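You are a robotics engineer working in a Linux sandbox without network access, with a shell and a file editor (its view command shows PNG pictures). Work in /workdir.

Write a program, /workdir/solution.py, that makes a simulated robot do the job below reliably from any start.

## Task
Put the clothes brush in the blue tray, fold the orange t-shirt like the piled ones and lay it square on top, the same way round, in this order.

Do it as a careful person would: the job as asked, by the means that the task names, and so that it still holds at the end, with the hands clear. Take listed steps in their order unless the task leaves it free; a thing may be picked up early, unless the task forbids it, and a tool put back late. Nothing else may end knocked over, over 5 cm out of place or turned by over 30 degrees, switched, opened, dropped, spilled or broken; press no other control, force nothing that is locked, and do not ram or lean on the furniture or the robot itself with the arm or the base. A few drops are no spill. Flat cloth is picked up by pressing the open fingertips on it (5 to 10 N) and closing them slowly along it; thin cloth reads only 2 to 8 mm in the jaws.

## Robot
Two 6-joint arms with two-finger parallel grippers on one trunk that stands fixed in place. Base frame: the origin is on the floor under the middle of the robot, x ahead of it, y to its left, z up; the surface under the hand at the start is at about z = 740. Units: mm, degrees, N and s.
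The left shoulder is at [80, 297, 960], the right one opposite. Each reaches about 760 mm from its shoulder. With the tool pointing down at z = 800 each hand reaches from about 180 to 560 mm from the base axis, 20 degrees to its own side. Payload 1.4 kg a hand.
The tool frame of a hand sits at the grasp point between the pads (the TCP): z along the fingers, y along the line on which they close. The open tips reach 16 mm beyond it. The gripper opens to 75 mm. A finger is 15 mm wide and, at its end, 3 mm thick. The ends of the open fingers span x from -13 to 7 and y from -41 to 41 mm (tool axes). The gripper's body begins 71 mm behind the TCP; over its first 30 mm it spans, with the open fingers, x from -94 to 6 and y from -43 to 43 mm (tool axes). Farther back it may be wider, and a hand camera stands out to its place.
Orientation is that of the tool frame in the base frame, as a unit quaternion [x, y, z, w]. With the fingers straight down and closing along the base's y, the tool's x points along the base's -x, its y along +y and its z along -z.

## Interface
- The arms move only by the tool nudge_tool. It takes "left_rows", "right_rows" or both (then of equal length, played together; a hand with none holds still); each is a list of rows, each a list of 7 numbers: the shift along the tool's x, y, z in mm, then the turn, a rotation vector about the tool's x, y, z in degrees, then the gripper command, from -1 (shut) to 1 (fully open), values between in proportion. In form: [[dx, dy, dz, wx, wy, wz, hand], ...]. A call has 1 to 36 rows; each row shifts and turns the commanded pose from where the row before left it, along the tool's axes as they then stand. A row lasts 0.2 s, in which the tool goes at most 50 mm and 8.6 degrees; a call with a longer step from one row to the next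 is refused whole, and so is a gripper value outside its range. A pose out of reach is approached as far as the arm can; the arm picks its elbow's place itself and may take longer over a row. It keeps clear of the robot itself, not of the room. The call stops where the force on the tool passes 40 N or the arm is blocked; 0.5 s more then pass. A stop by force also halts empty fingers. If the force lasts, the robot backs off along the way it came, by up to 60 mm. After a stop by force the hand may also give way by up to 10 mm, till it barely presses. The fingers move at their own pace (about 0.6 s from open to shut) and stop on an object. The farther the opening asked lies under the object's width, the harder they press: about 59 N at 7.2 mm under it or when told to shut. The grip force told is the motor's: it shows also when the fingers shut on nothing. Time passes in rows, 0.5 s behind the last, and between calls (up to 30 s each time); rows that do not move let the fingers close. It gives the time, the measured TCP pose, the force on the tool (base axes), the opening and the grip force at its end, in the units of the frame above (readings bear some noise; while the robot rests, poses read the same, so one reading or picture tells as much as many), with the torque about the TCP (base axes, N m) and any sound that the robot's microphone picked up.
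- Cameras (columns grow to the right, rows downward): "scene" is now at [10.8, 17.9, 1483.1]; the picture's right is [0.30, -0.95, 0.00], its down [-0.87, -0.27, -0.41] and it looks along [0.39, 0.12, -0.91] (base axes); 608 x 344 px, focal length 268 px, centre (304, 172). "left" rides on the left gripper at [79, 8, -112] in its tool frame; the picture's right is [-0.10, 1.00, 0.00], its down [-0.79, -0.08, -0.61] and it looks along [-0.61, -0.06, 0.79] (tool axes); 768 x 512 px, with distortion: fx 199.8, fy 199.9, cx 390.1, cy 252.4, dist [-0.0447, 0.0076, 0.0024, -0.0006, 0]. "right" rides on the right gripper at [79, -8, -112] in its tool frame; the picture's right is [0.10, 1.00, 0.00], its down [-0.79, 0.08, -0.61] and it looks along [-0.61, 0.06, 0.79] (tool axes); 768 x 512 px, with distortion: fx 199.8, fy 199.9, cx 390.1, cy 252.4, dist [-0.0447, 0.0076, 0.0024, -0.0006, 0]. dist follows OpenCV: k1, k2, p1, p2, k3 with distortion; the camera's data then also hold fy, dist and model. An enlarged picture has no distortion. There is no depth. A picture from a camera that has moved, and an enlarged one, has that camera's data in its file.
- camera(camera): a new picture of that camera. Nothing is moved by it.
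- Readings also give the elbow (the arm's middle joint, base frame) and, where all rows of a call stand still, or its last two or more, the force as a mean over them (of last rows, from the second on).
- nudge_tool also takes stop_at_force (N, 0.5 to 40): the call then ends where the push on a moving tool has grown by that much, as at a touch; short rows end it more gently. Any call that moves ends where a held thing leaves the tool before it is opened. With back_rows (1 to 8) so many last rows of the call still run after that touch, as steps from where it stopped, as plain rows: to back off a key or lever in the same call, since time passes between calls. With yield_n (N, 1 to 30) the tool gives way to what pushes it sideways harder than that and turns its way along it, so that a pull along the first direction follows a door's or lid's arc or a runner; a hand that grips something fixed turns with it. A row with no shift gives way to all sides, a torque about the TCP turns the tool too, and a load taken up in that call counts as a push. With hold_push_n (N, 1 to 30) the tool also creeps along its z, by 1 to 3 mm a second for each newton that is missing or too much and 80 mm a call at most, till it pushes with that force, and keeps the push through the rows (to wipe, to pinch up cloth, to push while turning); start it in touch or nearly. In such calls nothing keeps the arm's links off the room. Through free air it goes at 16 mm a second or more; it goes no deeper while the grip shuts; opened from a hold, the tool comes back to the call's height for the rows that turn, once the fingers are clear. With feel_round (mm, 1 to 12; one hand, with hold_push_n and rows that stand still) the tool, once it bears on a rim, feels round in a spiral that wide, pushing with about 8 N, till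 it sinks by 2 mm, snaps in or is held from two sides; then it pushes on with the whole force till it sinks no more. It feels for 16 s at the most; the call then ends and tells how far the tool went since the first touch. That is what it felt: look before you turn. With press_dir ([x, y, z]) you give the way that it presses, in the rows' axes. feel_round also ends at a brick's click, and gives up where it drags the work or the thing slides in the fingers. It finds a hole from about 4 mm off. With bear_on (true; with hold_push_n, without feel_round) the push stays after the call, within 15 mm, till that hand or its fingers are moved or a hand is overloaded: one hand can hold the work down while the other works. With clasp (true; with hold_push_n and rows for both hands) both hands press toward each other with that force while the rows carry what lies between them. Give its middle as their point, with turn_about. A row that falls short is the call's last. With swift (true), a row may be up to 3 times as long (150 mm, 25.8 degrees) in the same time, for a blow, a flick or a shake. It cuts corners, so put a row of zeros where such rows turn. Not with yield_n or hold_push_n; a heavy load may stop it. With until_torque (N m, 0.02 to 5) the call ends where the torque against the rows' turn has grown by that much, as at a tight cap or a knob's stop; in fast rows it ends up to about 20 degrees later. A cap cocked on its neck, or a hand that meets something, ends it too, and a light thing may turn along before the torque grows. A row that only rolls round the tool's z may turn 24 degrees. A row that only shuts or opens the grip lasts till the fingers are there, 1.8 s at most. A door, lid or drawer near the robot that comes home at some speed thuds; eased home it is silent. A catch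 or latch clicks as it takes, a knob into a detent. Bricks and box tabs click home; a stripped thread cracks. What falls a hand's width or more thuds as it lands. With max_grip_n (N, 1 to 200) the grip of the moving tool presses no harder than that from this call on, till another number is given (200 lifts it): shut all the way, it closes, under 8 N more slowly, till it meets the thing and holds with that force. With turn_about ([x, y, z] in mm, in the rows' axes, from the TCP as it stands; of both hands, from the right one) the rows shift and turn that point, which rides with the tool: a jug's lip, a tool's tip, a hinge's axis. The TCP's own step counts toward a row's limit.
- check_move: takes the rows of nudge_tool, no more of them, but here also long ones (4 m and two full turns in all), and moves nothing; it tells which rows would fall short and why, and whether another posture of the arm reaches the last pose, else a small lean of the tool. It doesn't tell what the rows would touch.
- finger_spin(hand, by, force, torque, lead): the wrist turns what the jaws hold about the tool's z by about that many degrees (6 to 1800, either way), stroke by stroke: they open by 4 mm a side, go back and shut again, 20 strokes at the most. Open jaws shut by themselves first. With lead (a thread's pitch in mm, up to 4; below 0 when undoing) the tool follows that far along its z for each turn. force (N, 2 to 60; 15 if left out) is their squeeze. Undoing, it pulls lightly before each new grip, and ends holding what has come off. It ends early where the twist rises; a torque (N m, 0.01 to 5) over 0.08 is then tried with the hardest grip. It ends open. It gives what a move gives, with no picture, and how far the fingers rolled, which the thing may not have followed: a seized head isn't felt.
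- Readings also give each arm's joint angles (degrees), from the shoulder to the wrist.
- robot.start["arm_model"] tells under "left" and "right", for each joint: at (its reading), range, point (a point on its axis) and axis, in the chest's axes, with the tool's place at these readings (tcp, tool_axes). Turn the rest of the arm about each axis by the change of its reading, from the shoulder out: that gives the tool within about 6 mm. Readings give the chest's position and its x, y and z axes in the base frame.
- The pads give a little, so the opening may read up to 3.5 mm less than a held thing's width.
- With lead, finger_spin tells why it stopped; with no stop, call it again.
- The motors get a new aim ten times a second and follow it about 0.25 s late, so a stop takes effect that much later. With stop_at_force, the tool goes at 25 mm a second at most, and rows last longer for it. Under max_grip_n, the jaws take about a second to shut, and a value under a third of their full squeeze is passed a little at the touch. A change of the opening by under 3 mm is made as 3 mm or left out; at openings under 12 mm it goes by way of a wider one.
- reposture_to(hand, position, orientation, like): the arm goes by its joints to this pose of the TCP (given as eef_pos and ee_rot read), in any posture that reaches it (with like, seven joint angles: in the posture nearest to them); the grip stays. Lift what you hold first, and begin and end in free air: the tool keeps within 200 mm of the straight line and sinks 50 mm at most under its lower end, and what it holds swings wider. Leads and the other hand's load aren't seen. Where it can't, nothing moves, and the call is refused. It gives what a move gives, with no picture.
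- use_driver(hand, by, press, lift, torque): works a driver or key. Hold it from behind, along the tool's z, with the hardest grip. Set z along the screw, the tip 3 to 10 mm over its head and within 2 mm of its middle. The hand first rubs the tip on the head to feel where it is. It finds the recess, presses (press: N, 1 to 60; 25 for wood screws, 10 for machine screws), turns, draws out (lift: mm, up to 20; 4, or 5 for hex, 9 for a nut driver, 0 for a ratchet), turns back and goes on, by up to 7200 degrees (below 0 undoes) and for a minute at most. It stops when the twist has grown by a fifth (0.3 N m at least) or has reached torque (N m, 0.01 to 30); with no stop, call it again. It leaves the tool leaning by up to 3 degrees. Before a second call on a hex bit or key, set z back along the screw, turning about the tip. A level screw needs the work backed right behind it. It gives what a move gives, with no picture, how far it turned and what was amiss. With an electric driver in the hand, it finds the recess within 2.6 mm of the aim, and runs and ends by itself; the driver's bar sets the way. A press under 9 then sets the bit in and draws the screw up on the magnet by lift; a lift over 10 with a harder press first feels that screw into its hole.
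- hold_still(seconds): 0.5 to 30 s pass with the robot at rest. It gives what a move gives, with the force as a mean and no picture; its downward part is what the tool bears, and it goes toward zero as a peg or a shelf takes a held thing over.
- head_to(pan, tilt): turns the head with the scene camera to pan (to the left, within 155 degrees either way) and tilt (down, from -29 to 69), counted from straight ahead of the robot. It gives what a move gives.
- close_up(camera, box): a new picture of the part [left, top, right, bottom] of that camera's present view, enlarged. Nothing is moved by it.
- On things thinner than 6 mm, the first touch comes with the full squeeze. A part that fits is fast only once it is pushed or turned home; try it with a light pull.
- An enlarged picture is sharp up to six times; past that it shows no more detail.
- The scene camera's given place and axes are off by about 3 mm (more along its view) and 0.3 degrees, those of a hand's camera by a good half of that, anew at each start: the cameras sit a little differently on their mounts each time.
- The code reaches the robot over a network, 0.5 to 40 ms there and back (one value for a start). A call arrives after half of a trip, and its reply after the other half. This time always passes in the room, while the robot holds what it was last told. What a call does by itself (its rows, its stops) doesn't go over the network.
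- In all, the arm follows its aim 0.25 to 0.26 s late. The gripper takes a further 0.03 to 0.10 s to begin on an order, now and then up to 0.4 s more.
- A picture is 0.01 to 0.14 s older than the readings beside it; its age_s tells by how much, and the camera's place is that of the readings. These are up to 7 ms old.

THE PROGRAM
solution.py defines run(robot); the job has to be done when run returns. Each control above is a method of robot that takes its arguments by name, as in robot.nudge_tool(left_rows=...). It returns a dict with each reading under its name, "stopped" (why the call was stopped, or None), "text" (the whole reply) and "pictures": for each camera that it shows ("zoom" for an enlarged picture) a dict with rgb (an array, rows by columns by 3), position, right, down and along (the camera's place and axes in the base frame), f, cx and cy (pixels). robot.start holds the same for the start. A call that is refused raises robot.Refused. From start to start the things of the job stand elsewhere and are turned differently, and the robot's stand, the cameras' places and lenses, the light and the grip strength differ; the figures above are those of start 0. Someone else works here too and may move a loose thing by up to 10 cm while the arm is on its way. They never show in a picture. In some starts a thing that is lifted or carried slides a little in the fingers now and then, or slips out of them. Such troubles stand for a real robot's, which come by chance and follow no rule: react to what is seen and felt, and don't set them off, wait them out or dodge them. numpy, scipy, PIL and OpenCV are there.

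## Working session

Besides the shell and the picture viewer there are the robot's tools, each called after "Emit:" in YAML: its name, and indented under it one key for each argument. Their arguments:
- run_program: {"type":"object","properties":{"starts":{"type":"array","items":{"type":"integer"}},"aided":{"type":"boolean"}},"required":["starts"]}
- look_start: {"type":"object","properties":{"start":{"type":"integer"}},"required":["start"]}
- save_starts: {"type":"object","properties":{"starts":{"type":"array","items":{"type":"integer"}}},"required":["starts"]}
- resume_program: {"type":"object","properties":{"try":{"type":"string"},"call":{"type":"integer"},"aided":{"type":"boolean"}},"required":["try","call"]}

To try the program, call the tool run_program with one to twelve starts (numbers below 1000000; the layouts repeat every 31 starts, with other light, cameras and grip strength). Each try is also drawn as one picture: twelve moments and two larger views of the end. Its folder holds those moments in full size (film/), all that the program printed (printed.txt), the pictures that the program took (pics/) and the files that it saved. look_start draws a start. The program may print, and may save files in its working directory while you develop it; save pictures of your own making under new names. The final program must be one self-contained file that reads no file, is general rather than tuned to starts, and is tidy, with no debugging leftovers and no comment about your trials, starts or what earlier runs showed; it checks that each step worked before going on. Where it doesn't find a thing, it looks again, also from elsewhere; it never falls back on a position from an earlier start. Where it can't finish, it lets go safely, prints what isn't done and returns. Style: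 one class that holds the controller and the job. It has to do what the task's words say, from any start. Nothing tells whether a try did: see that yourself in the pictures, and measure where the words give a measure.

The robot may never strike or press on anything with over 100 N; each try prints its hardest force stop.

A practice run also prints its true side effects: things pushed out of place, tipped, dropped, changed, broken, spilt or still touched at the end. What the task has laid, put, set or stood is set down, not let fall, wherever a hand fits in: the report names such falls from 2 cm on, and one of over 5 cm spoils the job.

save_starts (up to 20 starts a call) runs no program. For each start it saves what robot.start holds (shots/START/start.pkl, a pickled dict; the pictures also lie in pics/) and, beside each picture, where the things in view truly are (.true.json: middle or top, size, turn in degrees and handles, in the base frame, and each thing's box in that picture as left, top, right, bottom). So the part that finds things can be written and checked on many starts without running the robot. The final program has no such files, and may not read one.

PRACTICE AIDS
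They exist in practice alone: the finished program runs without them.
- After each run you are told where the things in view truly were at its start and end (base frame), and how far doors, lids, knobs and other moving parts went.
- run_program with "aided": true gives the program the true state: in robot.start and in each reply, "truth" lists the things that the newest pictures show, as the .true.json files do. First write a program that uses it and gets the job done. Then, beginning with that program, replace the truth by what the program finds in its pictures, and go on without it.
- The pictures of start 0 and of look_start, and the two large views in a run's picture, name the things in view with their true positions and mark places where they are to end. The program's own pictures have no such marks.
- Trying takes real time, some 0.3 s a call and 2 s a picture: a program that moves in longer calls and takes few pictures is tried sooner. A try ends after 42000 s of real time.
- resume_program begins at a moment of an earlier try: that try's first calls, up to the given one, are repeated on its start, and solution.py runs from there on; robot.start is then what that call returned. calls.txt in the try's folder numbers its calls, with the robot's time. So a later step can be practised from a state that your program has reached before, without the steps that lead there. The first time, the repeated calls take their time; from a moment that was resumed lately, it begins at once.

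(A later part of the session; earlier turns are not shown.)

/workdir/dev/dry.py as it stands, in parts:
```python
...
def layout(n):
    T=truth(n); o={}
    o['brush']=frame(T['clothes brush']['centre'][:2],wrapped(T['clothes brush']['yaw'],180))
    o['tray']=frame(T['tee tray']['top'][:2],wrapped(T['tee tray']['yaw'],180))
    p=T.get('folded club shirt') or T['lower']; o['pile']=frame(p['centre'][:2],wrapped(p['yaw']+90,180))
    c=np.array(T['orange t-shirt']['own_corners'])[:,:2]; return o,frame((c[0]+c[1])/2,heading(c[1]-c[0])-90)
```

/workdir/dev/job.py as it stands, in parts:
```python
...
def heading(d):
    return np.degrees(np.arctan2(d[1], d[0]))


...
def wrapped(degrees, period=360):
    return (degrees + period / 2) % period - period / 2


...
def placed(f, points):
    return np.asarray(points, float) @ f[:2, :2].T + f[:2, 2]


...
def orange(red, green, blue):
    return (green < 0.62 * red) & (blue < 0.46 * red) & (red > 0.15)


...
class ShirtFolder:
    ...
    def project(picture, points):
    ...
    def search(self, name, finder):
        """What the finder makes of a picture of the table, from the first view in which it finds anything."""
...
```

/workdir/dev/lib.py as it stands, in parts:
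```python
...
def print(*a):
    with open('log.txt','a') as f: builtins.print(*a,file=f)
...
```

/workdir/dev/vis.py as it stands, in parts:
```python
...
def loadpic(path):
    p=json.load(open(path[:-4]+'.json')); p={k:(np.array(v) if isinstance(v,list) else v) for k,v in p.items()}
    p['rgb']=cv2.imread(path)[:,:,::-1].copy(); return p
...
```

View /workdir/dev/t.png

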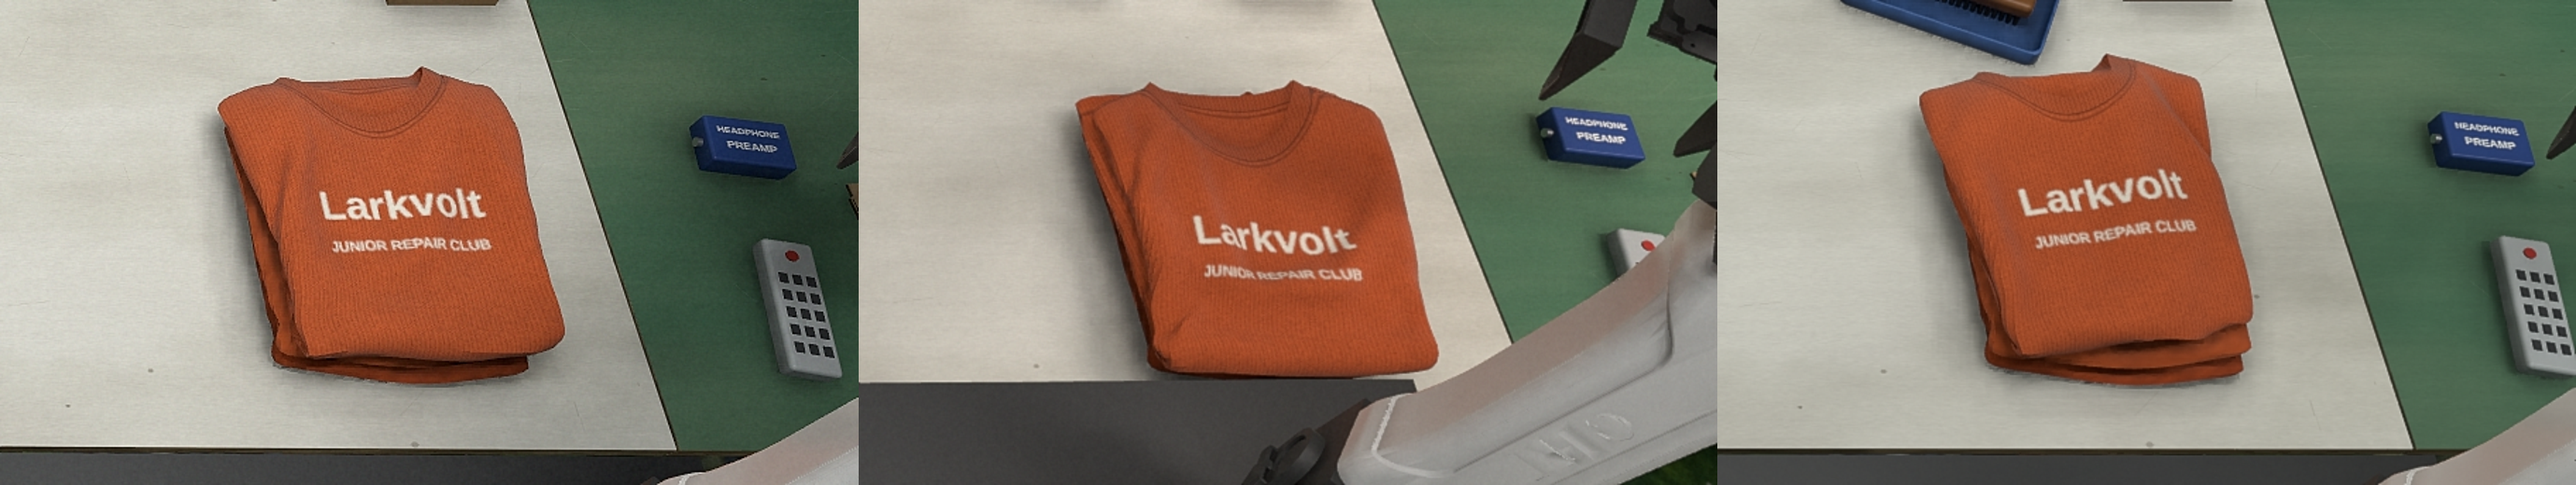

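View /workdir/runs/063_start785/film.png

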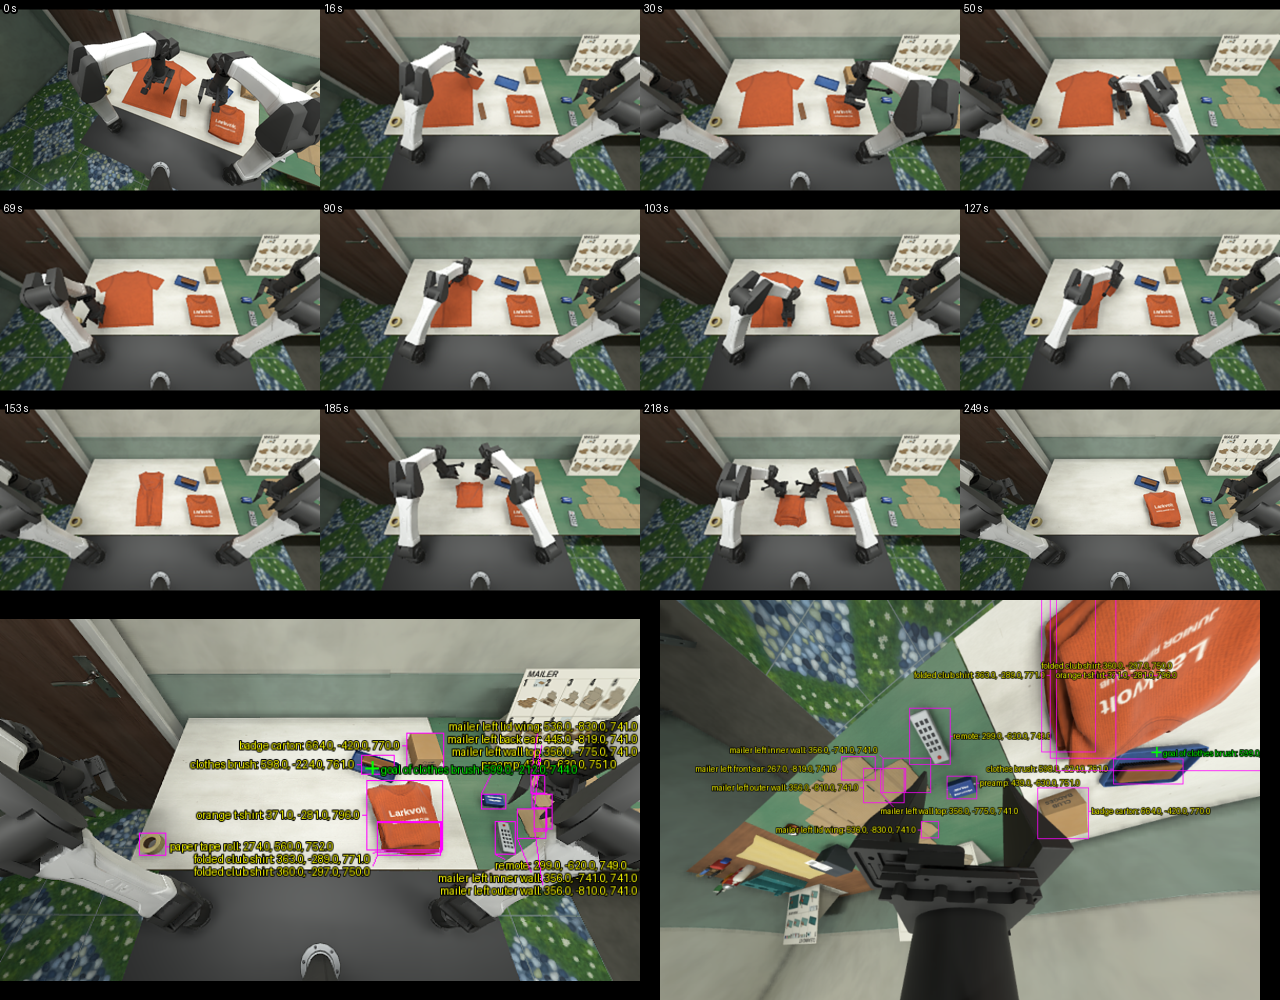

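```bash
cd /workdir/dev; diff job_v11.py job.py | head -70; cat > meas.py <<'E'
# meas.py RUN... : edges of the top shirt against the true pile, from the last enlarged picture
from dry import *
import vis,glob,sys,re,os
for a in sys.argv[1:]:
  for d in sorted(glob.glob(f'/workdir/runs/{a}*')):
    n=int(re.search(r'start(\d+)',d)[1]); P=layout(n)[0]['pile']
    p=vis.loadpic(sorted(glob.glob(f'{d}/pics/*zoom.png'))[-1]); V,U=np.meshgrid(np.arange(170,-170,-1.),np.arange(175,-160,-1.))
    def at(z):
        px=vis.project(p,np.concatenate([placed(P,np.stack([U,V],-1)),U[...,None]*0+z],-1)).astype(np.float32)-.5
        im=cv2.remap(p['rgb'],px[...,0],px[...,1],cv2.INTER_LINEAR).astype(np.float32); w=np.percentile(im.reshape(-1,3),93,axis=0)
        r,g,b=cv2.GaussianBlur(im/w,(0,0),1).transpose(2,0,1)
        m=cv2.morphologyEx(orange(r,g,b).astype(np.uint8),cv2.MORPH_OPEN,np.ones((5,5),np.uint8))
        c=max(cv2.findContours(m,cv2.RETR_EXTERNAL,cv2.CHAIN_APPROX_NONE)[0],key=cv2.contourArea)
        return cv2.fillPoly(m*0,[c],1)>0,b
    m,b=at(797); ml,_=at(785); mt,b=at(803)
    ins=cv2.distanceTransform(mt.astype(np.uint8),cv2.DIST_L2,3)>28; w=np.maximum(b-np.median(b[ins])-.1,0)[ins]
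    pts=np.c_[U[ins],V[ins]]; line=np.linalg.eigh(np.cov(pts.T,aweights=w))[1][:,1]
    right=-V[m].min()-107.5; left=V[ml&(U>70)].max()-107.5
    print(os.path.basename(d),f'L{n%31:2d} right {right:4.0f} left(shoulder) {left:4.0f} width {215+right+left:4.0f} far {U[m].max()-122:4.0f} print {np.average(pts,0,w).round()} turn {wrapped(heading(line)-90,180):4.1f}')
E
python meas.py 063 053
```

```text
22,23c22
< # How far from the shirt's middle its left (1) and right (-1) side are turned over, at the hem and at the sleeve.
< HEM_LINE, SLEEVE_LINE = {1: 95, -1: 97}, {1: 119, -1: 121}
---
> HEM_LINE, SLEEVE_LINE = 96, 117  # how far from the shirt's middle its sides are turned over
854c853
<         """Folds one side in with the left hand: first the corner of the hem, then the sleeve."""
---
>         """Folds the left (1) or right (-1) side in: first the corner of the hem, then the sleeve."""
861c860
<             self.attempt(self.flip, side, corner, [24, side * (2 * HEM_LINE[side] - half + inset)], 0, 0, 0.8)
---
>             self.attempt(self.flip, side, corner, [24, side * (2 * HEM_LINE - half + inset)], 0, 0, 0.8)
868c867
<             self.attempt(self.flip, side, cuff, [u, 2 * side * SLEEVE_LINE[side] - v], 35, -25, 0.65)
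---
>             self.attempt(self.flip, side, cuff, [u, 2 * side * SLEEVE_LINE - v], 35, -25, 0.65)
953,964c952,959
<     def measure_package(self, expected):
<         """Sets the frame of the folded shirt: its middle, with u running from the straight fold to the collar."""
<         box, options = box_of(self.outline)[0], []
<         for quarter in range(4):
<             f = box @ frame([0, 0], 90 * quarter)
<             u, v = local(f, self.outline).T
<             spots = np.linspace(v.min(), v.max(), 21)[2:-2]
<             near, far = (np.array([pick(u[np.abs(v - s) < 3]) for s in spots]) for pick in (np.min, np.max))
<             line = np.polyfit(spots, near, 1)
<             doubt = np.std(near - np.polyval(line, spots)) - np.std(far) / 3 + abs(wrapped(bearing(f) - expected)) / 8
<             options.append((doubt, f @ frame([0, 0], -np.degrees(line[0]))))
<         f = min(options, key=lambda o: o[0])[1]
---
>     def measure_package(self, ahead):
>         """Sets the frame of the folded shirt, whose collar points about this way: its middle, square to the fold."""
>         box = box_of(self.outline, ahead)[0]
>         u, v = local(box, self.outline).T
>         spots = np.linspace(v.min(), v.max(), 21)[2:-2]
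>         near = np.array([u[np.abs(v - s) < 3].min() for s in spots])
>         on_fold = near < np.median(near) + 14
>         f = box @ frame([0, 0], -np.degrees(np.polyfit(spots[on_fold], near[on_fold], 1)[0]))
967a963,973
>     def follow_package(self, expected):
>         """Looks at the folded shirt, and finds the way it points by laying its last outline on the new one."""
>         before, self.outline = self.outline, self.search("t-shirt", self.find_shirt)
>         tree, options = cKDTree(self.outline), []
>         for quarter in range(4):
>             box = box_of(self.outline, expected + 90 * quarter)[0]
>             motion = register(before, self.outline, box @ np.linalg.inv(self.shirt))
>             misfit = tree.query(placed(motion, before))[0].mean()
>             options.append((misfit + abs(wrapped(bearing(box) - expected)) / 75, bearing(box)))
>         self.measure_package(min(options)[1])
> 
973c979
<         expected = bearing(self.shirt)
---
>         self.measure_package(bearing(self.shirt))
975d980
<             self.measure_package(expected)
989c994
<             self.outline, expected = self.search("t-shirt", self.find_shirt), bearing(self.shirt) + stroke * grip
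---
>             self.follow_package(bearing(self.shirt) + stroke * grip)
992c997
<     def lay_on_pile(self, inside=42.0):
---
>     def lay_on_pile(self):
1002,1004c1007,1012
<         across, tilts = {"left": fold.max() - inside, "right": fold.min() + inside}, {"left": 37, "right": -25}
<         beyond = np.linalg.norm(placed(pile, [far_end, across["left"]]) - self.shoulder("left")) - 768
<         across["left"] += np.clip(1.2 * beyond, 0, inside - 28)
---
063_start775 L 0 right    4 left(shoulder)   -2 width  216 far  -16 print [-35. -10.] turn  2.3
063_start776 L 1 right   -0 left(shoulder)    6 width  221 far    1 print [-5. -8.] turn  0.7
063_start777 L 2 right   -6 left(shoulder)    6 width  215 far   11 print [-22.  -2.] turn  0.3
063_start778 L 3 right   10 left(shoulder)   -4 width  221 far   -3 print [-28. -16.] turn -3.5
063_start779 L 4 right    0 left(shoulder)    0 width  216 far    0 print [-20.  -4.] turn -5.3
063_start780 L 5 right   -2 left(shoulder)    0 width  213 far  -13 print [-27.  -4.] turn  0.5
063_start781 L 6 right   16 left(shoulder)   -6 width  226 far  -10 print [-21. -18.] turn  2.6
063_start782 L 7 right   10 left(shoulder)    2 width  227 far    6 print [-17.  -3.] turn  2.9
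063_start783 L 8 right   -6 left(shoulder)    8 width  217 far   -6 print [-36.   3.] turn  8.0
063_start784 L 9 right   18 left(shoulder)    4 width  238 far  -13 print [-36.  -4.] turn -5.9
063_start785 L10 right   -6 left(shoulder)   10 width  220 far    4 print [-1. -3.] turn  9.3
063_start786 L11 right  -16 left(shoulder)   12 width  212 far  -11 print [-22.  11.] turn  6.4
053_start713 L 0 right    4 left(shoulder)    4 width  223 far  -23 print [-47.  -1.] turn  2.4
053_start714 L 1 right   -2 left(shoulder)    4 width  216 far  -18 print [-32.   1.] turn -4.4
053_start716 L 3 right  -14 left(shoulder)    8 width  209 far  -13 print [-27.   4.] turn -0.9
053_start717 L 4 right    8 left(shoulder)    4 width  227 far   -9 print [-23.   2.] turn -3.2
053_start718 L 5 right    8 left(shoulder)   -0 width  222 far   -5 print [-23. -14.] turn  1.1
053_start722 L 9 right    2 left(shoulder)    2 width  220 far    2 print [-12.  -3.] turn -2.1
053_start725 L12 right    4 left(shoulder)    0 width  219 far   -6 print [-32. -13.] turn -0.1
053_start727 L14 right    2 left(shoulder)   -0 width  216 far  -25 print [-37. -12.] turn  9.6
053_start731 L18 right   -0 left(shoulder)    6 width  221 far   -4 print [-25. -10.] turn -0.9
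053_start736 L23 right    6 left(shoulder)   -0 width  221 far   -4 print [-27.  -5.] turn -4.5
053_start739 L26 right    6 left(shoulder)    6 width  226 far   -5 print [-25.  -3.] turn -0.8
053_start742 L29 right    4 left(shoulder)    4 width  223 far    5 print [-15.  -2.] turn -4.6
```

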